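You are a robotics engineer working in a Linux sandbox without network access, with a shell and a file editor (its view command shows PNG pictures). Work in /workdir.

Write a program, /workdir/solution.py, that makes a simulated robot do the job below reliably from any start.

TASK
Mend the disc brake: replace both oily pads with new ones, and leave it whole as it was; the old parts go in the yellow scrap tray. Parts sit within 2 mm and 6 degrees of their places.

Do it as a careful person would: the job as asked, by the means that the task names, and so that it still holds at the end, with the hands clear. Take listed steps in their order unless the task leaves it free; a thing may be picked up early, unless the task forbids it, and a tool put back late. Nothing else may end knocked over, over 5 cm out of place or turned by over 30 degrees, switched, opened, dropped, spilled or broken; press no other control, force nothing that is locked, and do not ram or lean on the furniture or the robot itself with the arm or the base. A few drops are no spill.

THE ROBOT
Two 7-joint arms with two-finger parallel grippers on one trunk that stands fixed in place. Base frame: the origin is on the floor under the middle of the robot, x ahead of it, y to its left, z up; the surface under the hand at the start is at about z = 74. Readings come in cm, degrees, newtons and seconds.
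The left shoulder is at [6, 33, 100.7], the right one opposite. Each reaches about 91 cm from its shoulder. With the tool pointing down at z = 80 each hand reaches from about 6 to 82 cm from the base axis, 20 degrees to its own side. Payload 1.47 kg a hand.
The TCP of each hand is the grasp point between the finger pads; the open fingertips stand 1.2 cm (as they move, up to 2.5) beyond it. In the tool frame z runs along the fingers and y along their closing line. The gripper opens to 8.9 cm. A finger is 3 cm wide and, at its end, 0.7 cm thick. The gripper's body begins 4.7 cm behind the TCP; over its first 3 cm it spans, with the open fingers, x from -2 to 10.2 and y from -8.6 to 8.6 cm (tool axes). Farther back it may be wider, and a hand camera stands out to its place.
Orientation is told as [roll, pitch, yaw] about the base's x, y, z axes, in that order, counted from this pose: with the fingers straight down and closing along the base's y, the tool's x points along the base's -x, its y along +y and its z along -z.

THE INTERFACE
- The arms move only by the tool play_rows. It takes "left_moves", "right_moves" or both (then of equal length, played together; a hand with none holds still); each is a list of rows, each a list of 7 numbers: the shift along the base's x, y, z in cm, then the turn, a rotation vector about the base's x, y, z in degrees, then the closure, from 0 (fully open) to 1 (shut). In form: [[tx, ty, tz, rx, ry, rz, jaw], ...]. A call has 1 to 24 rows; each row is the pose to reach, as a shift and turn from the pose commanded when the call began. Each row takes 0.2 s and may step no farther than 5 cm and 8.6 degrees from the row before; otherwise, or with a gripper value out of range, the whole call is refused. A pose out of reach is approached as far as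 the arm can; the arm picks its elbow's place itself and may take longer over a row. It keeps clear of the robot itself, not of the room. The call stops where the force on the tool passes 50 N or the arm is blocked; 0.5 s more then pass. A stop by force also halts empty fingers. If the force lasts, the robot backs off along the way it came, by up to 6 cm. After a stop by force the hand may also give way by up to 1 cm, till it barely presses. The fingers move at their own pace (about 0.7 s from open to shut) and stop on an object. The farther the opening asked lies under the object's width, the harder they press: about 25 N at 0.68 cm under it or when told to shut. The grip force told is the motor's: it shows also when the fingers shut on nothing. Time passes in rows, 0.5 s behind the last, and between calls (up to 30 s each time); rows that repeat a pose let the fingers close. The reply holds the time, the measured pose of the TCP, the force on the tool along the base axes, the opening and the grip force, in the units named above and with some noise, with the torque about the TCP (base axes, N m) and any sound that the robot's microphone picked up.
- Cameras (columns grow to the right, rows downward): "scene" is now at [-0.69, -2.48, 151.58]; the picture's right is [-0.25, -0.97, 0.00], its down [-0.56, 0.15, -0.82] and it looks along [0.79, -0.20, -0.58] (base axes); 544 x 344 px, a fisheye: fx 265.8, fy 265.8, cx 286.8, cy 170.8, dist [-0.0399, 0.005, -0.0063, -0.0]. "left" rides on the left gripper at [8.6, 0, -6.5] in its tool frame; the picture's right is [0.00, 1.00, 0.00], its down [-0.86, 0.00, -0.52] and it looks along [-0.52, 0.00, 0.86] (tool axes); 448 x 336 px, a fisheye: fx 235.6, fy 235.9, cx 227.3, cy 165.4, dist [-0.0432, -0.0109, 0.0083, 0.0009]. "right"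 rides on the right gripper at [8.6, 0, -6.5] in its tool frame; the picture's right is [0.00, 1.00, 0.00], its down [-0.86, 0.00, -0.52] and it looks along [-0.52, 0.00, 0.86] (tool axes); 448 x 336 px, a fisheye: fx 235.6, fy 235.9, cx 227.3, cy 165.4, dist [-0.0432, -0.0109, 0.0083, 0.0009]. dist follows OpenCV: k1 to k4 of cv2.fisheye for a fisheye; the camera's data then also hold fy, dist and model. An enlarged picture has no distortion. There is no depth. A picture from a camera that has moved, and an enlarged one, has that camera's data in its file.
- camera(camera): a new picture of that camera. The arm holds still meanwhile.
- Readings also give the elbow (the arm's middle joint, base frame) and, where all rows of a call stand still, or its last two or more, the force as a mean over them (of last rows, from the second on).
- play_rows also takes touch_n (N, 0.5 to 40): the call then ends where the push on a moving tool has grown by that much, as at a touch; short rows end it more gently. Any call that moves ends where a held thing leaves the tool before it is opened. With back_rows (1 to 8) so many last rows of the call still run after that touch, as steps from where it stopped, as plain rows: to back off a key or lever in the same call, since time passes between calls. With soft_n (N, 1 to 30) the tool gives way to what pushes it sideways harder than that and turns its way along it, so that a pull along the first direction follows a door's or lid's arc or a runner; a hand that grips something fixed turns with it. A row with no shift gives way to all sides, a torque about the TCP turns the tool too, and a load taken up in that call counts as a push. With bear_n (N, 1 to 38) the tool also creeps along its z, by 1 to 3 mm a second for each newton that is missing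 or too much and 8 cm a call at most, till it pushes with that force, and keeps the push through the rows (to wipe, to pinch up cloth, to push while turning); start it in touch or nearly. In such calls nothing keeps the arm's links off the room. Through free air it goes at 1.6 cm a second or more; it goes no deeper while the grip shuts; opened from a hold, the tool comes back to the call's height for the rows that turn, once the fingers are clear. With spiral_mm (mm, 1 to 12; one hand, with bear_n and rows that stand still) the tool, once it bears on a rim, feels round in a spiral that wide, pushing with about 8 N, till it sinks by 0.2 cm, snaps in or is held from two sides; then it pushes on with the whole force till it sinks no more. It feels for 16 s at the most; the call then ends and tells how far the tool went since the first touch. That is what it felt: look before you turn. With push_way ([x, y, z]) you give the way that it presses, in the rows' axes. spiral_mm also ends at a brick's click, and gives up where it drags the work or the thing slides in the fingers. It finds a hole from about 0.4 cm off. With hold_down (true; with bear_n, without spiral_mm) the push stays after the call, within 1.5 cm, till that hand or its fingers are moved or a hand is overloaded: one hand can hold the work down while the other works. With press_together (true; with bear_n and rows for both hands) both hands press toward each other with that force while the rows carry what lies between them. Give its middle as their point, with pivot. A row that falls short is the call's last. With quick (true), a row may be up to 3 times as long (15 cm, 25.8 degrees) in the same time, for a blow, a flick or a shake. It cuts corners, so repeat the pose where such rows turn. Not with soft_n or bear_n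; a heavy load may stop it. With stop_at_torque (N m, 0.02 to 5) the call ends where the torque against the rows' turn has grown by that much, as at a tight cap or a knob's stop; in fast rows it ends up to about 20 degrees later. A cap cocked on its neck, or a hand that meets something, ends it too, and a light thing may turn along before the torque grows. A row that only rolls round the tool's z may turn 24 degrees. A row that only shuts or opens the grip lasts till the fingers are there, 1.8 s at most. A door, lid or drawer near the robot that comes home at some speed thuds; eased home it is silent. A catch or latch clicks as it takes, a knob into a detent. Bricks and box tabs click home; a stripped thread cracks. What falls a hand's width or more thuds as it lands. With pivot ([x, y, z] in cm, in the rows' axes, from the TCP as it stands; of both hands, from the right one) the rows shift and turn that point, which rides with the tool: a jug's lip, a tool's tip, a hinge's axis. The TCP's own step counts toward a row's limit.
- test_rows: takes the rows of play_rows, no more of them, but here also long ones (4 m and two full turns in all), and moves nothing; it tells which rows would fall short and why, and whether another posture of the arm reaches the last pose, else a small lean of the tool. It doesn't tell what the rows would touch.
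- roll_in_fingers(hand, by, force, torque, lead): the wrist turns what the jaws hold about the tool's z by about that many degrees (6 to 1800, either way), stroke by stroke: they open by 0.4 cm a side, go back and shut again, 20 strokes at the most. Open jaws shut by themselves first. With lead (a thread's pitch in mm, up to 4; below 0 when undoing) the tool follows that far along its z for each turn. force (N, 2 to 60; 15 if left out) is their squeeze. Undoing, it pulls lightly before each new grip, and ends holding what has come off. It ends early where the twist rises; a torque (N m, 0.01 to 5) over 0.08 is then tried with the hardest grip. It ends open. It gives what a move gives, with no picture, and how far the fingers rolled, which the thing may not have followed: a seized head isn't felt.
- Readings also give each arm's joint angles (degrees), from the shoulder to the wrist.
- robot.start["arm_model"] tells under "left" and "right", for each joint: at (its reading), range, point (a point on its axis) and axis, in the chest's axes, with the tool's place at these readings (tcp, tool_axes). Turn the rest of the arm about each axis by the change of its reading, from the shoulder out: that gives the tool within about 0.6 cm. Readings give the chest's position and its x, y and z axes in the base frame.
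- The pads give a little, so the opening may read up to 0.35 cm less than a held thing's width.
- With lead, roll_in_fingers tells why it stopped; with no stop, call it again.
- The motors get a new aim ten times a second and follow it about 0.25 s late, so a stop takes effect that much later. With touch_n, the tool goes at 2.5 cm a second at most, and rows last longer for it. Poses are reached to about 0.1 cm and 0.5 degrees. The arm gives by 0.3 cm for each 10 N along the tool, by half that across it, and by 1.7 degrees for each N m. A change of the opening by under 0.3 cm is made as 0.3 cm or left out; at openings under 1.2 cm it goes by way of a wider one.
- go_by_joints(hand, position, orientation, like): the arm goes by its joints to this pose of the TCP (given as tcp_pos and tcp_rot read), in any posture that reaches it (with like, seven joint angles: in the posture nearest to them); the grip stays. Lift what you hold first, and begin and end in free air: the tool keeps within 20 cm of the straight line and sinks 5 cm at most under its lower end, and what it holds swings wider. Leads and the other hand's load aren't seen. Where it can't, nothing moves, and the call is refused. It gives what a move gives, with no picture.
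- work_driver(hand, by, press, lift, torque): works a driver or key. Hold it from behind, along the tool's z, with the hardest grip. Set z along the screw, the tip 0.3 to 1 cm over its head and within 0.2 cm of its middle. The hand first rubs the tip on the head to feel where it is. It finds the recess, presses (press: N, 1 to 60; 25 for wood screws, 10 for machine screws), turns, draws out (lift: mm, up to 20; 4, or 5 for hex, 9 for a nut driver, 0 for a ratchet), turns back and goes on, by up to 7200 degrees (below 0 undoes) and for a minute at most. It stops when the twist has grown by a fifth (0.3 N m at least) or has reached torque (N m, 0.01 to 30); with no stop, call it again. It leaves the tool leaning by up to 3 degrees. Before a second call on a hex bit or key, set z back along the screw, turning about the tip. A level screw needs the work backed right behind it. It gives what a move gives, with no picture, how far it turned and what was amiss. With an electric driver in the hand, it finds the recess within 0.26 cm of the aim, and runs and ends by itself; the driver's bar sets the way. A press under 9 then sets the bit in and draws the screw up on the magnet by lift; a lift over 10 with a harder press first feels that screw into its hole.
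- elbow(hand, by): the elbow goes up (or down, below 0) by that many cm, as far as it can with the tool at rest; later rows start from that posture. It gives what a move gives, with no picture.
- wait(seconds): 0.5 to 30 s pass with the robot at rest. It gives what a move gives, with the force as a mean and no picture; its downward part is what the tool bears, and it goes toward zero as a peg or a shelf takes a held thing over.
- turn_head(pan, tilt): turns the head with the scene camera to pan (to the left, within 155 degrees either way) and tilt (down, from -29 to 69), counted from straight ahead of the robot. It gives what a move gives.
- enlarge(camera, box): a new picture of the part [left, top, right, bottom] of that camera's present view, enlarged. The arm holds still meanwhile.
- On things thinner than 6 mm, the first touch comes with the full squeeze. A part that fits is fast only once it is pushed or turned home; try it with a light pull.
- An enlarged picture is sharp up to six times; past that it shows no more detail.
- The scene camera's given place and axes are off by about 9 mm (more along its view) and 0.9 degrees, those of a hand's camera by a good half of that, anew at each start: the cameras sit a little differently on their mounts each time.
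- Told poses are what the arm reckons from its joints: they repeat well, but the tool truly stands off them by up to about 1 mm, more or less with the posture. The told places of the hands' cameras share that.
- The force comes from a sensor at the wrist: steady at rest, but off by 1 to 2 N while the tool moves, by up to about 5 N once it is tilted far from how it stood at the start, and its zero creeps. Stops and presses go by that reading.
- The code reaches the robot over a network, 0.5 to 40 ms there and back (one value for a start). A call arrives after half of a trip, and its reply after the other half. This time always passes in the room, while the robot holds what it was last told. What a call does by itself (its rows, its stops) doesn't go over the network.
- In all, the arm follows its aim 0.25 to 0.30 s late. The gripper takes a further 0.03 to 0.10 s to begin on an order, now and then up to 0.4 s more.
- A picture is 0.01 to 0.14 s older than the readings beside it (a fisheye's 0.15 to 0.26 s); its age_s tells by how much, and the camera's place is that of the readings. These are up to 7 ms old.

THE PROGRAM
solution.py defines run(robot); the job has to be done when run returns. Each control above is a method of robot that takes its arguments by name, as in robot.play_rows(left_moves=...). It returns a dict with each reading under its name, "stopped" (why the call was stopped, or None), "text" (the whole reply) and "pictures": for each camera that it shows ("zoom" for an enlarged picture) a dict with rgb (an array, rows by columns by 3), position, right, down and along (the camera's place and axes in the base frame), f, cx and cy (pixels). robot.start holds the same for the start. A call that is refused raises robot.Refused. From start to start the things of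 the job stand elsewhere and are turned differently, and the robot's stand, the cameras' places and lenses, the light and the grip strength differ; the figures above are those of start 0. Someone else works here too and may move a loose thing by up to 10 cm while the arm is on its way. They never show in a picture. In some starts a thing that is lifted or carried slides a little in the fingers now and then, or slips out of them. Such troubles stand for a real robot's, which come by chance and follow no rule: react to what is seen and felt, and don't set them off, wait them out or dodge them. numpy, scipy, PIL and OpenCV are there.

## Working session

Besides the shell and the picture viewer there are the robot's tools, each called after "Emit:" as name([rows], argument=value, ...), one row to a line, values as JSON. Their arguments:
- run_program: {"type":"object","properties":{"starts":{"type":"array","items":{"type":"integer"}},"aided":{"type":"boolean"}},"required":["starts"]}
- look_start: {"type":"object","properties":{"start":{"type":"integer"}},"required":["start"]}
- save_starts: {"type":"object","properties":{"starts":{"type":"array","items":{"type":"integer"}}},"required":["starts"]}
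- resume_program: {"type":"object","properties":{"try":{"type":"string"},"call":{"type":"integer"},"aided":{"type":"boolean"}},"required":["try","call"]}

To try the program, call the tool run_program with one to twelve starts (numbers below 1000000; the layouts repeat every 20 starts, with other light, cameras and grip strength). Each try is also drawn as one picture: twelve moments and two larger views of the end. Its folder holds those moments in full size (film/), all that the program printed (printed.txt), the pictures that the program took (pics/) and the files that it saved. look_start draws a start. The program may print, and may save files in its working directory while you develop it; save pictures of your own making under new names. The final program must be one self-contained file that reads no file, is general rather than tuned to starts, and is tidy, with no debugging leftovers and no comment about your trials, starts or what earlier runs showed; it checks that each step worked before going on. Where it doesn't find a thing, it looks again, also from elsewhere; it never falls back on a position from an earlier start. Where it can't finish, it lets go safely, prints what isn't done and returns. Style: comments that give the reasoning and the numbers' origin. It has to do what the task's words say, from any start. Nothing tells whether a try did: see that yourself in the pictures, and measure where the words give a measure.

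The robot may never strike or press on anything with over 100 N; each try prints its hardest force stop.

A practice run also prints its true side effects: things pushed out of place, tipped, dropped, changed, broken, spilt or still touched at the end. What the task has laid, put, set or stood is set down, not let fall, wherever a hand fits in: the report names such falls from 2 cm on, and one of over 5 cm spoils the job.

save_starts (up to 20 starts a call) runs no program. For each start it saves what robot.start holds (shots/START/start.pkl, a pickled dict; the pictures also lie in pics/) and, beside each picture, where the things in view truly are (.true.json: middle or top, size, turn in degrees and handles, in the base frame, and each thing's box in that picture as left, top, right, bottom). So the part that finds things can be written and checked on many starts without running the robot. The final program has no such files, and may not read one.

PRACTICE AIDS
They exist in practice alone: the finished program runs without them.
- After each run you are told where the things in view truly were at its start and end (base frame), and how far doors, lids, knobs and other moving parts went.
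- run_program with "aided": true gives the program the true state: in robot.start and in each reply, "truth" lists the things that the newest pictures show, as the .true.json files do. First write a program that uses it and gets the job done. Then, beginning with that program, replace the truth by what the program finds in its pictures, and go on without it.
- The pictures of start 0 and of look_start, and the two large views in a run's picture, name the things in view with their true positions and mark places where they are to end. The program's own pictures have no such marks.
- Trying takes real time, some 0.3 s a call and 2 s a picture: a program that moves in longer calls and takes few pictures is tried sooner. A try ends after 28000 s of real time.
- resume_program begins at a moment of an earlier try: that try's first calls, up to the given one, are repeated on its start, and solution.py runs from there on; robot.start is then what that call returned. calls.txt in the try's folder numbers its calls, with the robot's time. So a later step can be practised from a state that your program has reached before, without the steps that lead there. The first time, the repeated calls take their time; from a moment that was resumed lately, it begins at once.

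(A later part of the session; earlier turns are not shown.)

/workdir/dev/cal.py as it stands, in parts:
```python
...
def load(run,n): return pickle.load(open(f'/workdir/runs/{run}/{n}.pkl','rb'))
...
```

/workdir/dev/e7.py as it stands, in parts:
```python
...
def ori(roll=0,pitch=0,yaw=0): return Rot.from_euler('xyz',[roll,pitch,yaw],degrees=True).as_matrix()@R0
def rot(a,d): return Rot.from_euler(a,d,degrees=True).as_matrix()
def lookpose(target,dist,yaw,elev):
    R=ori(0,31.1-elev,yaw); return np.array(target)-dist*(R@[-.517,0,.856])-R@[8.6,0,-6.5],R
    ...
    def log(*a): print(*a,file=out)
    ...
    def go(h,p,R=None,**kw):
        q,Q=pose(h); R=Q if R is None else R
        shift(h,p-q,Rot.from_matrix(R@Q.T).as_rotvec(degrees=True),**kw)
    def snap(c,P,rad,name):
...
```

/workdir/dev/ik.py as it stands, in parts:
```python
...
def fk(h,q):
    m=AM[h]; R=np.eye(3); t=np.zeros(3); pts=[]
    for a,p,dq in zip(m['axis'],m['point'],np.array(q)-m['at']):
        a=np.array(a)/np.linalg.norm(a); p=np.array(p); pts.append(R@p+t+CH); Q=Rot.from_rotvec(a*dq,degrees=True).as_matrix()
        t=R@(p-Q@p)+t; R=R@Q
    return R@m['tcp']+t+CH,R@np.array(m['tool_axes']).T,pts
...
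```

```bash
cd /workdir; cat dev/e7.py; cat dev/mont.py
```

```text
import numpy as np, cv2, pickle
from scipy.spatial.transform import Rotation as Rot
R0=np.diag([-1.,1.,-1.])
def ori(roll=0,pitch=0,yaw=0): return Rot.from_euler('xyz',[roll,pitch,yaw],degrees=True).as_matrix()@R0
def rot(a,d): return Rot.from_euler(a,d,degrees=True).as_matrix()
def lookpose(target,dist,yaw,elev):
    R=ori(0,31.1-elev,yaw); return np.array(target)-dist*(R@[-.517,0,.856])-R@[8.6,0,-6.5],R
def run(robot):
    out=open('log.txt','w',buffering=1)
    def log(*a): print(*a,file=out)
    S=dict(last=robot.start,jaw=dict(left=0.,right=0.),held={},prev={},n=0)
    def pose(h): return np.array(S['last'][h+'_tcp_pos']),ori(*S['last'][h+'_tcp_rot'])
    def things(n): return [t for t in S['last']['truth'] if t['name']==n]
    def watch(tag):
        for h,n in S['held'].items():
            p,R=pose(h); c=things(n)
            if not c: continue
            t=min(c,key=lambda t:np.linalg.norm(t['centre']-p-R[:,2]*2.5))
            rel=R.T@(t['centre']-p); old=S['prev'].get(h)
            if old is None or np.abs(rel-old).max()>.2:
                log('  HELD' if old is None else '  SLIP',tag,S['last']['time_s'],h,n,rel.round(2),t['tilt'],'w',S['last'][h+'_width']); S['prev'][h]=rel
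        for n in ('brake caliper','yellow scrap tray'):
            c=things(n)
            if c:
                v=np.r_[c[0]['centre'],c[0]['yaw']/10]
                if n in S['prev'] and np.abs(v-S['prev'][n]).max()>.15: log('  MOVED',tag,n,(v-S['prev'][n]).round(2))
                S['prev'][n]=v
    def shift(h,d=(0,0,0),rv=(0,0,0),w=None,step=3.5,hold=0,tag='',say=False,**kw):
        if w is not None: S['jaw'][h]=float(np.clip(1-w/8.9,0,1))
        d=np.array(d,float); rv=np.array(rv,float)
        n=max(1,int(np.ceil(np.linalg.norm(d)/step)),int(np.ceil(np.linalg.norm(rv)/8)))
        rows=[[*map(float,np.r_[d,rv]*min(1,(i+1)/n)),S['jaw'][h]] for i in range(n+hold)]
        l=S['last']=robot.play_rows(**{h+'_moves':rows},**kw)
        ex=[x for x in l['text'].split('\n') if not x.startswith(('left_','right_','chest','time_s','head pan','truth','left joints','right joints','stopped in'))]
        if say or ex or (l['stopped'] and 'asked' not in l['stopped']): log(tag,h[0],l[h+'_tcp_pos'],'F',l[h+'_force'],'w',l[h+'_width'],'g',l[h+'_grasp_force'],(l['stopped'] or '')[:200 if 'asked' not in (l['stopped'] or '') else 14],ex or '')
        if 'out of reach' in l['text'] or 'blocked' in l['text']: raise RuntimeError('reach '+tag)
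        watch(tag)
    def go(h,p,R=None,**kw):
        q,Q=pose(h); R=Q if R is None else R
        shift(h,p-q,Rot.from_matrix(R@Q.T).as_rotvec(degrees=True),**kw)
    def snap(c,P,rad,name):
        if c=='scene': box=[102,2,442,342]
        else:
            p,R=pose(c); A=R@np.array([[0,1,0],[-.856,0,-.517],[-.517,0,.856]]).T; v=A.T@(P-p-R@[8.6,0,-6.5]); r=np.hypot(*v[:2])
            u=np.array([224,168])+233*v[:2]/r*np.arctan2(r,v[2]); half=min(166,max(38,233*np.arctan(rad/np.linalg.norm(v))))
            u=np.clip(u,half,[448-half,336-half]); box=[int(x) for x in np.r_[u-half,u+half]]
        r=robot.enlarge(camera=c,box=box); S['last']={**S['last'],**r}; watch('look')
        z=dict(r['pictures']['zoom']); z.update(hand=c,truth=r['truth'],state={k:v for k,v in S['last'].items() if k.startswith(('left_','right_'))})
        pickle.dump(z,open(name+'.pkl','wb'))
    def centre(n): return np.array(things(n)[0]['centre'])*[1,1,0]
    RR=ori(0,0,-90); RL=ori(0,0,90)
    def joints(h,p,yaw,like):
        S['last']=robot.go_by_joints(hand=h,position=p,orientation=[0,0,yaw],like=like); log('joints',h,S['last'][h+'_joint angles'],S['last']['stopped'],S['last']['time_s'])
    joints('left',[40,34,104],90,[75,-40,-55,125,-30,85,-60])
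    joints('right',[40,-34,104],-90,[75,-40,-55,125,-30,85,-60])
    robot.turn_head(pan=0,tilt=55); snap('scene',0,0,'scene'); C=centre('brake caliper')
    for h,s in (('right',-1),('left',1)):
        for i,(yaw,el) in enumerate([(90,-15),(90,0),(25,31),(90,31),(155,31)]):
            go(h,*lookpose(C+[0,0,77],23,s*yaw,el),hold=1,tag=f'cal{h}{i}'); snap(h,C+[0,0,76],10.5,f'{h}{i}'); log(h,i,np.int32(S['last'][h+'_joint angles']))
        if h=='right': go(h,C+[-10,-32,100],RR)
    go('left',*lookpose(C+[0,14,77],24,90,5),hold=1); snap('left',C+[0,14,77],14,'stands')
    def hold():
        RH=rot('y',-30)@ori(0,0,45); K=centre('brake caliper'); off=RH@[1.35,0,2.4]
        go('left',K+[-5,5,87]-off,RH,w=0,tag='prehold'); snap('left',K+[0,0,76],10.5,'prehold%d'%S['n']); S['n']+=1; K=centre('brake caliper')
        go('left',K+[-4.6,3.5,77]-off,RH); go('left',K+[-4.6,3.5,75.5]-off,RH,touch_n=3,tag='touch',say=True)
        shift('left',bear_n=20,hold_down=True,push_way=[0,0,-1],hold=3,tag='hold',say=True); log(np.int32(S['last']['left_joint angles']))
    def unhold(): shift('left',[0,0,2]); shift('left',[-2,4,14],w=5.2)
    hold()
    RP=rot('x',25)@RR; RF=rot('y',30)@RP
    go('right',C+[0,-3.5,89]-RP@[.95,0,1.95],RP,w=2.4,hold=1); snap('right',C+[0,0,76],10.5,'prepin'); snap('right',C+[0,-1,82.3],4,'prepin_z'); C=centre('brake caliper')
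    H=C+[0,-2.25,82.32]
    go('right',H-RP@[.95,0,1.95+1.5],RP); go('right',H-RP@[.95,0,1.95],RP,touch_n=6)
    shift('right',w=0,tag='grip pin',say=True)
    shift('right',[0,-1.35,0],step=.4,tag='pull1',say=True,hold=2); shift('right',w=2.2); H=np.array(things('pad pin')[0]['centre'])+[0,-1.8,0]; log('head',H-C,things('pad pin')[0]['tilt'])
    go('right',H-RF@[.7,0,1.65],RF,touch_n=5,tag='roll',say=True); go('right',H-RF@[.7,0,1.65],RF)
    shift('right',w=0,tag='regrip',say=True); S['held']['right']='pad pin'
    shift('right',[0,-3.3,0],step=.6,tag='pull2'); snap('right',C+[0,-4,82.3],3.2,'pin_out')
    go('right',pose('right')[0]+[-1,-2,3],RP,tag='pin up')
    go('right',C+[-14,-30,88],RP,tag='park'); unhold()
    for side,fy in ((-1,-4.6),(1,0.1)):
        go('left',C+[0,side*.455-1,91],RL,w=5.2,hold=1); snap('left',C+[0,0,76],10.5,f'old{side}'); snap('left',C+[0,0,83],4,f'old{side}_z'); C=centre('brake caliper')
        go('left',C+[0,side*.455-1,84.5],RL,step=2)
        shift('left',w=0,tag='grip old',say=True); S['held']['left']='oily pad'; S['prev'].pop('left',0)
        shift('left',[0,0,6],step=1.5,tag='lift old')
        Rt=ori(0,45,90); off=Rt@[-1,0,5.0]; T=centre('yellow scrap tray')
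        go('left',T+[0,fy,83]-off,Rt,tag='carry old',hold=1); snap('left',T+[0,0,76],9,f'tray{side}');snap('left',T+[0,fy+1.5,84.5],3.3,f'oldheld{side}'); T=centre('yellow scrap tray')
        go('left',T+[0,fy,76.5]-off,Rt,tag='lower old')
        go('left',T+[0,fy,75.1]-off,Rt,touch_n=2.5,tag='down')
        del S['held']['left']; shift('left',w=4.8)
        shift('left',[0,0,9]); log('  laid',[(t['centre'],t['tilt']) for t in things('oily pad')])
    snap('left',T+[0,0,76],9,'tray_end')
    for side,sy in ((1,17),(-1,11)):
        go('left',C+[0,sy-8,93],RL,w=5.2); go('left',C+[0,sy,87],RL,hold=1); snap('left',C+[0,sy,77.5],4.5,f'new{side}'); C=centre('brake caliper')
        t=min(things('new silver pad'),key=lambda t:np.linalg.norm(t['centre']-C-[0,sy,77]))
        P=np.array(t['centre'])*[1,1,0]+[0,-side*.07,0]; e=0 if side==1 else -1
        go('left',P+[0,e,85],RL); go('left',P+[0,e,79.9],RL,step=2)
        shift('left',w=0,tag='grip new',say=True); S['held']['left']='new silver pad'; S['prev'].pop('left',0); snap('left',P+[0,0,77.7],3.3,f'grip{side}')
        shift('left',[0,0,3],step=1,tag='lift new'); shift('left',[0,0,6.5],tag='lift new',hold=1); snap('left',P+[0,0,87.2],3.3,f'lift{side}')
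        go('left',C+[0,side*.25+e,89.2],RL,tag='carry new',hold=1); snap('left',C+[0,0,76],10.5,f'hover{side}'); snap('left',C+[0,0,86.2],3.6,f'hover{side}_z'); C=centre('brake caliper')
        t=max(things('new silver pad'),key=lambda t:t['centre'][2]); rel=t['centre']-pose('left')[0]+[0,-side*.07,0]
        go('left',C+[0,side*.25,84.3]-rel,RL,touch_n=3,tag='enter')
        go('left',C+[0,side*.5,84.3]-rel,RL,tag='side',hold=1); snap('left',C+[0,0,83.3],3.6,f'enter{side}')
        go('left',C+[0,side*.5,81.7]-rel,RL,touch_n=5,tag='seat',say=True)
        del S['held']['left']; shift('left',w=5.0); shift('left',[0,0,6],hold=1); snap('left',C+[0,0,83],4,f'seated{side}'); log('  seated',[((t['centre']-C).round(2).tolist(),t['tilt']) for t in things('new silver pad')])
    go('left',C+[-5,8,97],ori(0,0,60)); go('left',*lookpose(C+[0,-2,81],23,-10,62),hold=1,w=8.9,tag='sideview'); log(np.int32(S['last']['left_joint angles']))
    go('right',C+[0,-10,87],RP,tag='back'); go('right',C+[0,-6.7,82.32]-RP@[.7,0,1.65],RP,hold=1,tag='front')
    snap('right',C+[0,0,76],10.5,'pinR'); snap('right',C+[0,-4,82.3],3.2,'pinR_z'); snap('left',C+[0,-1,78],11,'pinL'); snap('left',C+[0,-4,82.3],4,'pinL_z')
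    shift('left',[0,6,3]); hold(); snap('right',C+[0,0,76],10.5,'pinR2'); C=centre('brake caliper')
    rel=things('pad pin')[0]['centre']-pose('right')[0]
    go('right',C+[0,-.37-4.0,82.32]-rel,RP,tag='front')
    shift('right',[0,2.7,0],touch_n=7,tag='in1',say=True); log('pin',(things('pad pin')[0]['centre']-centre('brake caliper')).round(2))
    del S['held']['right']; shift('right',w=2.2); go('right',C+[0,-7.2,84.0],RR); shift('right',w=0); snap('right',C+[0,-3,82.3],3.2,'pin_half'); log('pin',(things('pad pin')[0]['centre']-centre('brake caliper')).round(2))
    go('right',C+[0,-3.9,84.0],RR,touch_n=22,step=.25,tag='push',say=True)
    shift('right',[0,-1,0]); shift('right',[0,-1,5],w=2.4); unhold(); snap('right',C+[0,0,76],10.5,'end'); snap('right',C+[0,-1,82.3],4,'end_z')
    print('END pin',(things('pad pin')[0]['centre']-centre('brake caliper')).round(2))
import sys,cv2,numpy as np
out,cols,scale=sys.argv[1],int(sys.argv[2]),float(sys.argv[3]); fs=sys.argv[4:]
ims=[cv2.imread(f) for f in fs]
ims=[cv2.resize(i,None,fx=scale,fy=scale,interpolation=cv2.INTER_CUBIC if scale>1 else cv2.INTER_AREA) for i in ims]
H=max(i.shape[0] for i in ims);W=max(i.shape[1] for i in ims)
rows=-(-len(ims)//cols); M=np.zeros((rows*H,cols*W,3),np.uint8)
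for k,i in enumerate(ims):
    cv2.putText(i,'/'.join(fs[k].split('/')[-2:])[-32:],(3,12),0,.4,(255,255,255),1)
    M[k//cols*H:k//cols*H+i.shape[0],k%cols*W:k%cols*W+i.shape[1]]=i
cv2.imwrite(out,M)
```

```bash
cd /workdir; cat runs/011_start11/log.txt; cat runs/011_start17/log.txt; python3 - <<'E'
import pickle
D=pickle.load(open('/workdir/shots/0/start.pkl','rb'))
print(D.keys())
import pprint
pprint.pprint(D['arm_model'],width=200,compact=True)
print(D['text'])
E
```

```text
joints left [64.0, -45.5, -46.4, 128.4, -31.1, 87.3, -60.6] None 4.9
joints right [63.9, -45.7, -46.4, 128.6, -31.1, 87.1, -60.5] None 7.2
right 0 [ 140  -44 -103  133   -6   11  -61]
right 1 [ 156  -30 -112  122   -5   25  -48]
calright2 r [43.06, 12.68, 90.16] F [0.4, 0.1, 0.0] w 8.88 g 0.1  ['right hand out of reach, approached as far as the arm can: row 9 (row 9: joint 1 at its end (1 is at the shoulder); short by 0.8 cm and 8.0 degrees)']
joints left [63.8, -45.6, -46.3, 128.7, -31.1, 87.0, -60.6] None 5.1
joints right [63.9, -45.7, -46.4, 128.8, -31.2, 87.0, -60.6] None 7.5
right 0 [ 149  -52 -111  112  -11   24  -62]
right 1 [ 165  -43 -121  100  -14   36  -49]
calright2 r [53.65, 11.36, 90.1] F [0.0, 0.1, -0.2] w 8.87 g 0.0  ['right hand out of reach, approached as far as the arm can: row 7 (row 7: joint 1 at its end (1 is at the shoulder); short by 0.9 cm and 10.0 degrees)']
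dict_keys(['stopped', 'text', 'time_s', 'left_tcp_pos', 'left_tcp_rot', 'left_force', 'left_ft_torque', 'left_width', 'left_grasp_force', 'left_joint angles', 'left_elbow', 'right_tcp_pos', 'right_tcp_rot', 'right_force', 'right_ft_torque', 'right_width', 'right_grasp_force', 'right_joint angles', 'right_elbow', 'chest position', 'chest axes', 'head pan, tilt', 'pictures', 'arm_model'])
{'left': {'at': [90.62, -42.84, -61.23, 119.02, -36.7, 85.87, -139.53],
          'axis': [[0.0, 0.0, -1.0], [0.9999, -0.0108, 0.0], [-0.0073, -0.6799, -0.7332], [0.4881, 0.6375, -0.5961], [-0.7596, 0.6466, 0.0695], [0.6482, 0.7615, 0.0001], [-0.002, 0.0016, 1.0]],
          'point': [[6.0, 33.0, 0.0], [6.0, 33.0, 0.0], [6.21, 52.92, 21.48], [10.8, 51.02, 23.2], [40.14, 32.12, 27.02], [40.14, 32.12, 27.02], [45.95, 27.18, 17.34]],
          'range': [[-175.0, 175.0], [-116.0, 118.0], [-175.0, 175.0], [-3.0, 181.0], [-175.0, 175.0], [-95.0, 178.0], [-175.0, 175.0]],
          'slides': [False, False, False, False, False, False, False],
          'tcp': [45.98, 27.15, 2.36],
          'tool_axes': [[-1.0, -0.0011, -0.002], [-0.0011, 1.0, -0.0016], [0.002, -0.0016, -1.0]]},
 'right': {'at': [93.75, -35.52, -53.56, 115.97, -27.89, 87.37, -132.6],
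           'axis': [[0.0, 0.0, 1.0], [-0.9979, -0.0654, 0.0], [0.038, -0.5798, 0.8139], [-0.6356, 0.6145, 0.4674], [0.6766, 0.7349, -0.0461], [-0.7357, 0.6773, 0.0002], [-0.0003, 0.0, -1.0]],
           'point': [[6.0, -33.0, 0.0], [6.0, -33.0, 0.0], [7.11, -49.99, 23.85], [11.16, -47.18, 25.66], [37.22, -24.23, 30.92], [37.22, -24.23, 30.92], [42.36, -18.64, 21.22]],
           'range': [[-175.0, 175.0], [-116.0, 118.0], [-175.0, 175.0], [-3.0, 181.0], [-175.0, 175.0], [-95.0, 178.0], [-175.0, 175.0]],
           'slides': [False, False, False, False, False, False, False],
           'tcp': [42.36, -18.64, 6.24],
           'tool_axes': [[-1.0, 0.0007, 0.0003], [0.0007, 1.0, 0.0], [-0.0003, 0.0, -1.0]]}}
time_s: 0.0
left_tcp_pos: [45.97, 27.17, 103.06]
left_tcp_rot: [-0.1, -0.1, 0.1]
left_force: [0.0, 0.0, 0.0]
left_ft_torque: [0.0, 0.0, 0.0]
left_width: 8.87
left_grasp_force: 0.0
left_joint angles: [90.6, -42.8, -61.2, 119.0, -36.7, 85.9, -139.5]
left_elbow: [10.8, 50.99, 123.91]
right_tcp_pos: [42.36, -18.63, 106.95]
right_tcp_rot: [0.0, 0.0, 0.0]
right_force: [0.0, 0.0, 0.0]
right_ft_torque: [0.0, 0.0, 0.0]
right_width: 8.87
right_grasp_force: 0.1
right_joint angles: [93.7, -35.5, -53.6, 116.0, -27.9, 87.4, -132.6]
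right_elbow: [11.2, -47.22, 126.39]
chest position: [0.02, 0.01, 100.71]
chest axes: [[1.0, 0.0004, 0.0], [-0.0004, 1.0, 0.0], [0.0, 0.0, 1.0]]
head pan, tilt: [-14.6, 35.4]
```

View /workdir/start0/pics/000_scene.png

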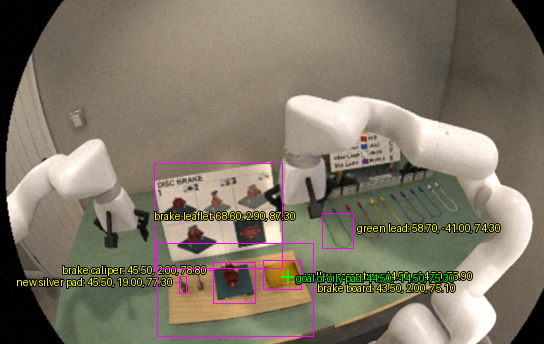

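```bash
cd /workdir; python3 - <<'E'
s=open('dev/e7.py').read()
old=s[s.index("        for i,(yaw,el) in enumerate([(90,-15)"):s.index("        if h=='right': go(h,C+[-10,-32,100],RR)")]
new='''        for i,(yaw,pitch,ty) in enumerate([(90,0,0),(20,0,0),(90,0,20),(160,0,0),(90,0,-15),(90,20,0)]):
            R=rot('y',ty)@ori(0,pitch,s*yaw); p=C+[0,0,76]-23*(R@[-.45,0,.893])-R@[8.6,0,-6.5]
            go(h,p,R,hold=1,tag=f'cal{h}{i}'); snap(h,C+[0,0,76],10.5,f'{h}{i}'); log(h,i,np.int32(S['last'][h+'_joint angles']),S['last'][h+'_tcp_pos'])
'''
s=s.replace(old,new)
open('dev/e7.py','w').write(s)
E
cp dev/e7.py solution.py
```

```text
(no output)
```

Emit:
run_program(starts=[11,17], aided=true)

```text
start 11: the program crashed; ended at 138 s after 129 calls; force stops 0; side effects: brake pin is still touched; picture: runs/012_start11/film.png
truly, at the start (base frame, cm): new silver pad middle [45.5, 29.0, 77.3], turned -90.0 degrees; new silver pad middle [45.5, 23.0, 77.3], turned 90.0 degrees; pad pin middle [45.5, 11.6, 82.3], turned 0.0 degrees; oily pad middle [45.5, 12.5, 81.9], turned -90.0 degrees; oily pad middle [45.5, 11.5, 81.9], turned 90.0 degrees; scrap tray top [44.5, -4.5, 75.3], turned -90.0 degrees; yellow scrap tray middle [44.5, -4.5, 75.9], turned -90.0 degrees; brake caliper middle [45.5, 12.0, 78.8], turned -90.0 degrees; brake board middle [43.5, 12.0, 75.1], turned -90.0 degrees; brake leaflet middle [68.8, 14.6, 87.3], turned -87.0 degrees; green lead middle [58.6, -31.0, 74.3]
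truly, at the end (base frame, cm): new silver pad middle [45.6, 12.4, 81.9], turned -90.0 degrees; new silver pad middle [40.3, 2.4, 76.4], turned -90.0 degrees; pad pin middle [45.6, 7.2, 82.4], turned 0.0 degrees; oily pad middle [44.5, -2.2, 75.6], turned -90.0 degrees; oily pad middle [44.5, -7.2, 75.6], turned -86.0 degrees; scrap tray top [44.5, -4.5, 75.3], turned -90.0 degrees; brake caliper middle [45.6, 11.9, 78.8], turned -90.0 degrees; yellow scrap tray middle [44.5, -4.5, 75.9], turned -90.0 degrees; brake board middle [43.5, 12.0, 75.1], turned -90.0 degrees; brake leaflet middle [68.8, 14.6, 87.3], turned -87.0 degrees; green lead middle [58.6, -31.0, 74.3]; green plug middle [70.2, -28.0, 74.6], turned -90.0 degrees
Traceback (most recent call last):
  File "solution.py", line 109, in run
    shift('left',[0,6,3]); hold(); snap('right',C+[0,0,76],10.5,'pinR2'); C=centre('brake caliper')
    ~~~~~^^^^^^^^^^^^^^^^
  File "solution.py", line 36, in shift
    if 'out of reach' in l['text'] or 'blocked' in l['text']: raise RuntimeError('reach '+tag)
                                                              ^^^^^^^^^^^^^^^^^^^^^^^^^^^^^^^^
RuntimeError: reach

start 17: the program crashed; ended at 18 s after 9 calls; force stops 0; side effects: none; picture: runs/012_start17/film.png
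truly, at the start (base frame, cm): new silver pad middle [55.5, 29.0, 77.3], turned -90.0 degrees; new silver pad middle [55.5, 23.0, 77.3], turned 90.0 degrees; oily pad middle [55.5, 12.5, 81.9], turned -90.0 degrees; oily pad middle [55.5, 11.5, 81.9], turned 90.0 degrees; scrap tray top [54.5, -4.5, 75.3], turned -90.0 degrees; yellow scrap tray middle [54.5, -4.5, 75.9], turned -90.0 degrees; brake caliper middle [55.5, 12.0, 78.8], turned -90.0 degrees; brake board middle [53.5, 12.0, 75.1], turned -90.0 degrees
truly, at the end (base frame, cm): new silver pad middle [55.5, 29.0, 77.3], turned -90.0 degrees; new silver pad middle [55.5, 23.0, 77.3], turned 90.0 degrees; pad pin middle [55.5, 11.6, 82.3], turned 0.0 degrees; oily pad middle [55.5, 12.5, 81.9], turned -90.0 degrees; oily pad middle [55.5, 11.5, 81.9], turned 90.0 degrees; scrap tray top [54.5, -4.5, 75.3], turned -90.0 degrees; brake caliper middle [55.5, 12.0, 78.8], turned -90.0 degrees; brake board middle [53.5, 12.0, 75.1], turned -90.0 degrees; yellow scrap tray middle [54.5, -4.5, 75.9], turned -90.0 degrees; brake leaflet middle [80.4, 17.2, 87.3], turned -96.0 degrees
Traceback (most recent call last):
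  File "solution.py", line 60, in run
    go(h,p,R,hold=1,tag=f'cal{h}{i}'); snap(h,C+[0,0,76],10.5,f'{h}{i}'); log(h,i,np.int32(S['last'][h+'_joint angles']),S['last'][h+'_tcp_pos'])
    ~~^^^^^^^^^^^^^^^^^^^^^^^^^^^^^^^
  File "solution.py", line 40, in go
    shift(h,p-q,Rot.from_matrix(R@Q.T).as_rotvec(degrees=True),**kw)
    ~~~~~^^^^^^^^^^^^^^^^^^^^^^^^^^^^^^^^^^^^^^^^^^^^^^^^^^^^^^^^^^^
  File "solution.py", line 36, in shift
    if 'out of reach' in l['text'] or 'blocked' in l['text']: raise RuntimeError('reach '+tag)
                                                              ^^^^^^^^^^^^^^^^^^^^^^^^^^^^^^^^
RuntimeError: reach calright2
```

```bash
cd /workdir; cat runs/012_start11/log.txt; cat runs/012_start17/log.txt
```

```text
joints left [63.7, -45.5, -46.2, 128.7, -31.2, 87.0, -60.6] None 4.9
joints right [64.0, -45.8, -46.5, 128.6, -31.3, 87.1, -60.5] None 7.2
right 0 [ 79  37 -40  85  25  67 -54] [45.49, 13.73, 90.0]
right 1 [  73   29  -29   91   16   62 -119] [43.84, 12.63, 90.13]
right 2 [ 48  64 -27  30  36 103 -53] [50.32, 13.76, 89.15]
right 3 [ 85  43 -53  83  35  70   7] [47.12, 12.56, 90.05]
right 4 [100  30 -50 104  14  47 -43] [41.85, 13.76, 89.61]
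right 5 [ 77  20 -38 111  39  44 -74] [45.53, 8.86, 89.82]
left 0 [ 94   5 -65 126   5  52 -64] [45.49, 10.27, 90.03]
left 1 [  95   -3  -64  130   -4   51 -127] [43.87, 11.42, 90.02]
left 2 [ 68  38 -59  93  35  88 -89] [50.33, 10.18, 89.22]
left 3 [106  41 -90 121  45  67 -25] [47.1, 11.46, 90.0]
left 4 [ 140   34 -106  142   38   41  -82] [41.88, 10.22, 89.54]
left 5 [ 132   10 -116  135   38   50 -100] [45.5, 15.19, 89.87]
touch l [40.51, 16.35, 78.85] F [-2.4, 0.1, 3.5] w 0.0 g 22.6 stopped in row 
hold l [40.52, 16.35, 78.81] F [-6.1, 2.1, 16.9] w 0.0 g 22.9  
[ 100   13  -52  162   45  -16 -131]
grip pin r [45.51, 8.01, 83.69] F [3.4, -0.1, -0.4] w 1.08 g 27.8  
pull1 r [45.47, 7.09, 83.7] F [3.8, 4.8, -0.4] w 1.12 g 27.5  
head [ 0.  -3.1 82.4] 90
roll r [46.11, 7.23, 83.39] F [0.4, -1.1, -0.6] w 2.16 g 0.1  
regrip r [46.15, 7.39, 83.38] F [0.6, -4.4, -0.1] w 0.96 g 27.4  
pull2 r [46.16, 4.26, 83.46] F [0.6, -1.1, -0.5] w 0.96 g 28.0  ['heard: pop']
  HELD pull2 63.8 right pad pin [2.5  0.04 2.52] 90 w 0.96
grip old l [45.56, 10.49, 84.39] F [-0.5, 0.5, 0.4] w 4.16 g 28.1  
  HELD lift old 76.7 left oily pad [-0.93  0.01  2.51] 0 w 4.16
  laid [([45.6, 12.4, 81.9], 0), ([44.5, -7.2, 75.6], 95)]
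grip old l [45.62, 11.39, 84.49] F [-0.4, 0.0, 0.4] w 4.16 g 27.5  
  HELD lift old 89.4 left oily pad [-0.96  0.01  2.6 ] 1 w 4.16
  laid [([44.5, -2.2, 75.6], 85), ([44.5, -7.2, 75.6], 95)]
grip new l [45.43, 28.96, 79.85] F [0.1, 0.1, 0.4] w 4.16 g 27.6  
  HELD look 102.4 left new silver pad [-0.04 -0.07  2.55] 2 w 4.16
seat l [45.66, 12.47, 86.53] F [-1.1, -0.9, 1.3] w 4.16 g 27.8 stopped in row 
  seated [([0.0, 0.5, 81.9], 1), ([-0.1, 11.1, 77.3], 1)]
grip new l [45.48, 22.04, 79.97] F [-0.2, -0.2, 0.3] w 4.16 g 27.5  
  HELD look 117.4 left new silver pad [-0.96 -0.01  2.57] 1 w 4.16
  SLIP carry new 121.3 left new silver pad [-1.23  0.01  2.53] 12 w 4.16
  SLIP enter 122.8 left new silver pad [-1.54  0.03  2.4 ] 23 w 4.16
  SLIP side 123.8 left new silver pad [-1.85 -0.04  2.26] 32 w 4.16
seat l [45.71, 9.81, 84.39] F [1.5, 0.1, 8.0] w 4.16 g 27.8  
  SLIP seat 125.5 left new silver pad [-2.5   0.12  2.48] 2 w 4.16
  seated [([0.0, 0.5, 81.9], 0), ([-5.3, -9.5, 76.4], 71)]
[ 175   42 -123  163   41   22 -174]
 l [36.36, 11.8, 90.83] F [-1.3, -0.3, -0.2] w 8.88 g 0.0  ['left hand out of reach, approached as far as the arm can: row 1 (row 1: joint 1, 7 at its end (1 is at the shoulder); short by 3.0 cm and 0.0 degrees)']
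joints left [63.9, -45.5, -46.2, 128.6, -31.3, 87.1, -60.5] None 5.2
joints right [64.0, -45.7, -46.5, 128.6, -31.1, 87.1, -60.7] None 7.7
right 0 [ 63  55 -42  55  33  80 -60] [55.51, 13.75, 90.03]
right 1 [  62   46  -31   66   23   72 -127] [53.85, 12.58, 90.04]
calright2 r [56.0, 12.93, 89.76] F [0.0, -0.2, -0.2] w 8.87 g 0.0  ['right hand out of reach, approached as far as the arm can: row 4 (row 4: the arm is stretched; short by 0.5 cm and 5.0 degrees)']
```

```bash
cd /workdir; python3 - <<'E'
import json,glob
for s in range(20):
    t=json.load(open(glob.glob(f'shots/{s}/pics/*scene*.true.json')[0]))
    t=t if isinstance(t,list) else t.get('things',t)
    import pickle
    D=pickle.load(open(f'shots/{s}/start.pkl','rb'))
    c=[x for x in t if x['name']=='brake caliper']
    print(s,c[0]['centre'] if c else None,D['left_tcp_pos'],D['right_tcp_pos'],[int(x) for x in D['left_joint angles']],[int(x) for x in D['right_joint angles']],D['head pan, tilt'],D['chest position'])
E
```

```text
0 [45.5, 2.0, 78.8] [45.97, 27.17, 103.06] [42.36, -18.63, 106.95] [90, -42, -61, 119, -36, 85, -139] [93, -35, -53, 116, -27, 87, -132] [-14.6, 35.4] [0.02, 0.01, 100.71]
1 [50.5, 7.0, 78.8] [40.98, 21.41, 106.61] [37.51, -11.23, 107.71] [84, -37, -47, 120, -26, 87, -135] [55, -19, -17, 117, -5, 81, -139] [-3.1, 49.6] [-0.02, 0.01, 100.71]
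2 [45.5, 2.0, 78.8] [46.17, 26.92, 100.76] [44.9, -11.37, 100.02] [72, -25, -54, 123, -21, 73, -152] [33, -5, -3, 118, 0, 67, -150] [-0.9, 50.5] [0.0, 0.02, 100.71]
3 [50.5, 2.0, 78.8] [42.02, 19.34, 107.5] [46.93, -20.13, 105.05] [72, -25, -40, 117, -16, 83, -143] [95, -28, -63, 112, -25, 82, -140] [8.9, 51.6] [-0.01, 0.01, 100.7]
4 [50.5, 12.0, 78.8] [37.19, 27.57, 107.2] [38.52, -7.12, 106.64] [74, -48, -40, 126, -29, 93, -137] [39, -12, 0, 113, 0, 78, -141] [9.3, 52.3] [0.0, 0.0, 100.72]
5 [45.5, 2.0, 78.8] [43.01, 17.07, 100.38] [43.39, -16.0, 103.76] [51, -15, -25, 125, -7, 69, -150] [66, -16, -36, 119, -10, 74, -146] [1.2, 55.4] [0.0, 0.02, 100.7]
6 [45.5, 2.0, 78.8] [35.8, 15.71, 109.85] [44.81, -11.53, 102.98] [39, -25, -6, 119, -2, 85, -147] [35, -6, -6, 114, 0, 72, -150] [2.2, 57.2] [0.01, -0.0, 100.7]
7 [45.5, 2.0, 78.8] [45.15, 20.7, 103.66] [44.0, -14.33, 104.15] [74, -21, -48, 118, -16, 76, -148] [64, -13, -34, 116, -7, 75, -147] [-5.8, 52.7] [0.0, 0.0, 100.71]
8 [45.5, 7.0, 78.8] [48.52, 36.92, 101.76] [43.98, -14.39, 102.39] [72, -28, -64, 117, -26, 76, -163] [83, -17, -50, 118, -14, 73, -141] [-15.2, 61.4] [0.0, 0.0, 100.7]
9 [45.5, -3.0, 78.8] [41.76, 19.97, 104.02] [43.04, -17.05, 102.57] [38, -19, -15, 124, -5, 75, -154] [82, -24, -50, 121, -19, 75, -139] [-34.1, 57.4] [-0.0, 0.0, 100.69]
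10 [45.5, 2.0, 78.8] [41.78, 19.93, 103.56] [38.13, -9.0, 106.2] [94, -41, -55, 122, -32, 85, -129] [47, -15, -9, 117, -2, 78, -140] [-3.9, 50.7] [0.0, -0.0, 100.7]
11 [45.5, 12.0, 78.8] [48.77, 42.15, 103.49] [38.31, -8.14, 107.11] [-82, -19, 61, 113, 17, 76, 153] [46, -14, -7, 114, -1, 79, -140] [2.4, 57.6] [0.01, 0.01, 100.69]
12 [55.5, -3.0, 78.8] [41.99, 19.48, 106.99] [42.47, -18.41, 103.05] [38, -19, -14, 118, -5, 80, -154] [81, -27, -49, 122, -21, 77, -139] [7.4, 52.4] [0.01, -0.02, 100.69]
13 [55.5, 2.0, 78.8] [42.75, 17.53, 105.42] [37.16, -12.32, 110.2] [73, -22, -42, 118, -15, 79, -143] [58, -21, -19, 114, -7, 85, -139] [-12.9, 47.0] [0.01, -0.01, 100.71]
14 [45.5, 2.0, 78.8] [41.53, 20.45, 106.7] [42.89, -17.38, 103.76] [71, -28, -40, 119, -18, 82, -143] [66, -19, -37, 120, -12, 75, -146] [34.9, 68.2] [-0.01, 0.01, 100.68]
15 [45.5, 7.0, 78.8] [40.14, 23.04, 110.12] [37.66, -10.62, 110.76] [84, -40, -45, 116, -27, 94, -135] [46, -17, -9, 111, -2, 85, -142] [24.4, 43.6] [0.0, 0.01, 100.71]
16 [45.5, 2.0, 78.8] [42.98, 17.04, 99.98] [36.26, -14.78, 108.32] [74, -20, -44, 125, -15, 69, -143] [61, -26, -23, 121, -10, 84, -138] [14.2, 63.9] [-0.01, 0.01, 100.68]
17 [55.5, 12.0, 78.8] [44.78, 33.7, 106.48] [38.66, -6.25, 106.19] [-57, -27, 44, 118, 18, 82, 161] [37, -11, 1, 113, 0, 77, -140] [36.0, 68.8] [-0.01, -0.0, 100.68]
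18 [45.5, 2.0, 78.8] [42.96, 17.24, 106.02] [44.42, -12.89, 100.03] [73, -21, -42, 116, -14, 79, -143] [47, -8, -18, 120, -2, 67, -150] [-3.8, 51.4] [0.0, 0.01, 100.7]
19 [50.5, 12.0, 78.8] [37.8, 26.65, 108.04] [38.67, -6.16, 105.93] [67, -41, -37, 124, -24, 90, -142] [37, -11, 1, 113, 0, 77, -140] [6.4, 55.8] [-0.02, 0.01, 100.7]
```

```bash
cd /workdir; cat > dev/ik2.py <<'E'
from ik import *
def rot(a,d): return Rot.from_euler(a,d,degrees=True).as_matrix()
def nat(h,p,R,j3=-15):
    m=AM[h]; lo,hi=np.array(m['range']).T; s=1 if h=='left' else -1
    az=np.degrees(np.arctan2(33-s*p[1],p[0]-6))
    q0=np.array([az,20,j3,100,0,70,-60.])
    w=np.array([1,0,3,0,1,0,.1])*1e-3
    def res(q):
        a,B,_=fk(h,q); return np.r_[a-p,Rot.from_matrix(B@R.T).as_rotvec(degrees=True)*.3,(q-q0)*w]
    r=least_squares(res,q0,bounds=(lo+5,hi-5),max_nfev=80)
    return r.x,np.linalg.norm(r.fun[:6])
if __name__=='__main__':
  for C in [(45.5,12),(55.5,12),(45.5,-3),(55.5,-3)]:
    C=np.array([*C,0]); print(C)
    RP=rot('x',25)@ori(0,0,-90)
    L=[('right','pin',C+[0,-4,83.7],RP),('right','pinroll',C+[0,-4,83.7],rot('y',30)@RP),('right','pinroll-',C+[0,-4,83.7],rot('y',-30)@RP),('right','vert',C+[0,-4,84],ori(0,0,-90)),('right','park',np.array([38,-25,92]),RP),
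     ('left','pad',C+[0,0,84.5],ori(0,0,90)),('left','new',C+[0,17,80],ori(0,0,90)),('left','tray',C+[-1,-17,79.5],ori(0,45,90)),
     ('left','hold y0',C+[-4,5,78],rot('x',-25)@ori(0,0,0)),('left','hold y-60',C+[-4,5,78],rot('x',-25)@ori(0,0,-60)),('left','hold y90',C+[-4,5,78],rot('x',-35)@ori(0,0,90)),
     ('left','side',*lookpose(C+[0,-2,81],23,-10,62)),('left','side2',*lookpose(C+[0,-2,81],20,-30,55)),('left','side3',*lookpose(C+[0,-2,81],20,170,55))]
    for h,n,p,R in L:
        q,e=nat(h,p,R); print('  ',h[0],n.ljust(10),q.round(0),'%.2f'%e,p.round(0))
E
cd dev; python3 ik2.py
```

```text
[45.5 12.   0. ]
   r pin        [ 54.  21. -12. 118.  46.  32. -84.] 0.00 [46.  8. 84.]
   r pinroll    [ 43.  36. -13.  94.  47.  71. -76.] 0.00 [46.  8. 84.]
   r pinroll-   [ 58.  20. -13. 136.  -7. -14. -42.] 0.00 [46.  8. 84.]
   r vert       [ 58.  28. -13. 102.   8.  51. -49.] 0.00 [46.  8. 84.]
   r park       [  16.  -26.  -16.  152.   22.   54. -102.] 0.00 [ 38 -25  92]
   l pad        [ 41.   6. -13. 132.   2.  42. -64.] 0.00 [46. 12. 84.]
   l new        [ 19.   4. -13. 144.   2.  32. -86.] 0.00 [46. 29. 80.]
   l tray       [  48.   23.  -13.  125.   91.   39. -132.] 0.00 [44. -5. 80.]
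   l hold y0    [ -65.   27.   75.  152.   -3.   17. -170.] 0.00 [42. 17. 78.]
   l hold y-60  [  22.   28.  -23.  125. -123.  -44. -107.] 0.00 [42. 17. 78.]
   l hold y90   [  26.    8.  -14.  146.   68.   39. -138.] 0.00 [42. 17. 78.]
   l side       [  46.  -30.  -10.  164.  -48.   25. -112.] 0.00 [36. 12. 91.]
   l side2      [  42.  -22.  -14.  159.  -14.   18. -170.] 0.00 [40. 13. 90.]
   l side3      [ 35.  32. -14.  84.  12.  89.   9.] 0.00 [51.  9. 90.]
[55.5 12.   0. ]
   r pin        [ 44.  34. -11.  97.  42.  42. -84.] 0.00 [56.  8. 84.]
   r pinroll    [ 34.  54. -12.  62.  45.  84. -71.] 0.00 [56.  8. 84.]
   r pinroll-   [  52.   30.   -6.  111.   71.   -0. -120.] 0.00 [56.  8. 84.]
   r vert       [ 49.  42. -13.  79.  10.  60. -56.] 0.00 [56.  8. 84.]
   r park       [  16.  -26.  -16.  152.   22.   54. -102.] 0.00 [ 38 -25  92]
   l pad        [ 35.  22. -13. 111.   7.  49. -71.] 0.00 [56. 12. 84.]
   l new        [ 18.  20. -13. 122.   7.  39. -90.] 0.00 [56. 29. 80.]
   l tray       [  38.   35.  -11.  107.   80.   45. -124.] 0.00 [54. -5. 80.]
   l hold y0    [ -44.   34.   55.  131.   -5.   26. -170.] 0.00 [52. 17. 78.]
   l hold y-60  [  21.   44.  -25.   97. -125.  -55.  -96.] 0.00 [52. 17. 78.]
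   l hold y90   [  20.   22.  -13.  127.   62.   46. -132.] 0.00 [52. 17. 78.]
   l side       [  38.  -11.  -12.  150.  -44.   15. -123.] 0.00 [46. 12. 91.]
   l side2      [  97.  -12.  -75.  142.  -23.   19. -170.] 0.01 [50. 13. 90.]
   l side3      [ 25.  65. -14.  27.  16. 113.   9.] 0.00 [61.  9. 90.]
[45.5 -3.   0. ]
   r pin        [  41.    8.  -13.  135.   46.   34. -100.] 0.00 [46. -7. 84.]
   r pinroll    [ 31.  25. -14. 110.  40.  73. -88.] 0.00 [46. -7. 84.]
   r pinroll-   [ 33.   9. -13. 152. -42. -24. -31.] 0.00 [46. -7. 84.]
   r vert       [ 47.  11. -13. 126.   4.  43. -59.] 0.00 [46. -7. 84.]
   r park       [  16.  -26.  -16.  152.   22.   54. -102.] 0.00 [ 38 -25  92]
   l pad        [ 55.  21. -13. 111.   6.  48. -52.] 0.00 [46. -3. 84.]
   l new        [ 39.  11. -13. 135.   4.  34. -68.] 0.00 [46. 14. 80.]
   l tray       [  59.   37.  -11.  104.   91.   32. -117.] 0.00 [ 44. -20.  80.]
   l hold y0    [ -12.   22.   48.  140.   23.   12. -170.] 0.01 [42.  2. 78.]
   l hold y-60  [  43.   34.  -24.  113. -118.  -42.  -86.] 0.00 [42.  2. 78.]
   l hold y90   [  47.   16.  -13.  136.   81.   32. -128.] 0.00 [42.  2. 78.]
   l side       [ 68.  -5. -12. 140. -48.  31. -95.] 0.00 [36. -3. 91.]
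   l side2      [  59.   -2.  -13.  140.  -20.   20. -146.] 0.00 [40. -2. 90.]
   l side3      [ 42.  53. -13.  49.  20. 102.  22.] 0.00 [51. -6. 90.]
[55.5 -3.   0. ]
   r pin        [  33.   23.  -12.  114.   43.   43. -100.] 0.00 [56. -7. 84.]
   r pinroll    [ 24.  42. -13.  83.  40.  83. -85.] 0.00 [56. -7. 84.]
   r pinroll-   [  44.   18.  -13.  125.   98.   10. -158.] 0.00 [56. -7. 84.]
   r vert       [ 40.  26. -13. 105.   8.  50. -67.] 0.00 [56. -7. 84.]
   r park       [  16.  -26.  -16.  152.   22.   54. -102.] 0.00 [ 38 -25  92]
   l pad        [ 47.  35. -13.  90.   9.  56. -60.] 0.00 [56. -3. 84.]
   l new        [ 33.  25. -13. 114.   8.  42. -75.] 0.00 [56. 14. 80.]
   l tray       [  48.   48.   -9.   85.   77.   38. -107.] 0.00 [ 54. -20.  80.]
   l hold y0    [  -2.   31.   33.  121.   17.   22. -170.] 0.00 [52.  2. 78.]
   l hold y-60  [  37.   51.  -26.   84. -122.  -54.  -77.] 0.00 [52.  2. 78.]
   l hold y90   [  37.   28.  -12.  118.   70.   39. -121.] 0.00 [52.  2. 78.]
   l side       [  59.    6.  -14.  130.  -41.   24. -110.] 0.00 [46. -3. 91.]
   l side2      [  52.   10.  -14.  126.   -4.   21. -167.] 0.00 [50. -2. 90.]
   l side3      [ 30.  67.  10.  23.   1. 102.  25.] 3.64 [61. -6. 90.]
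```

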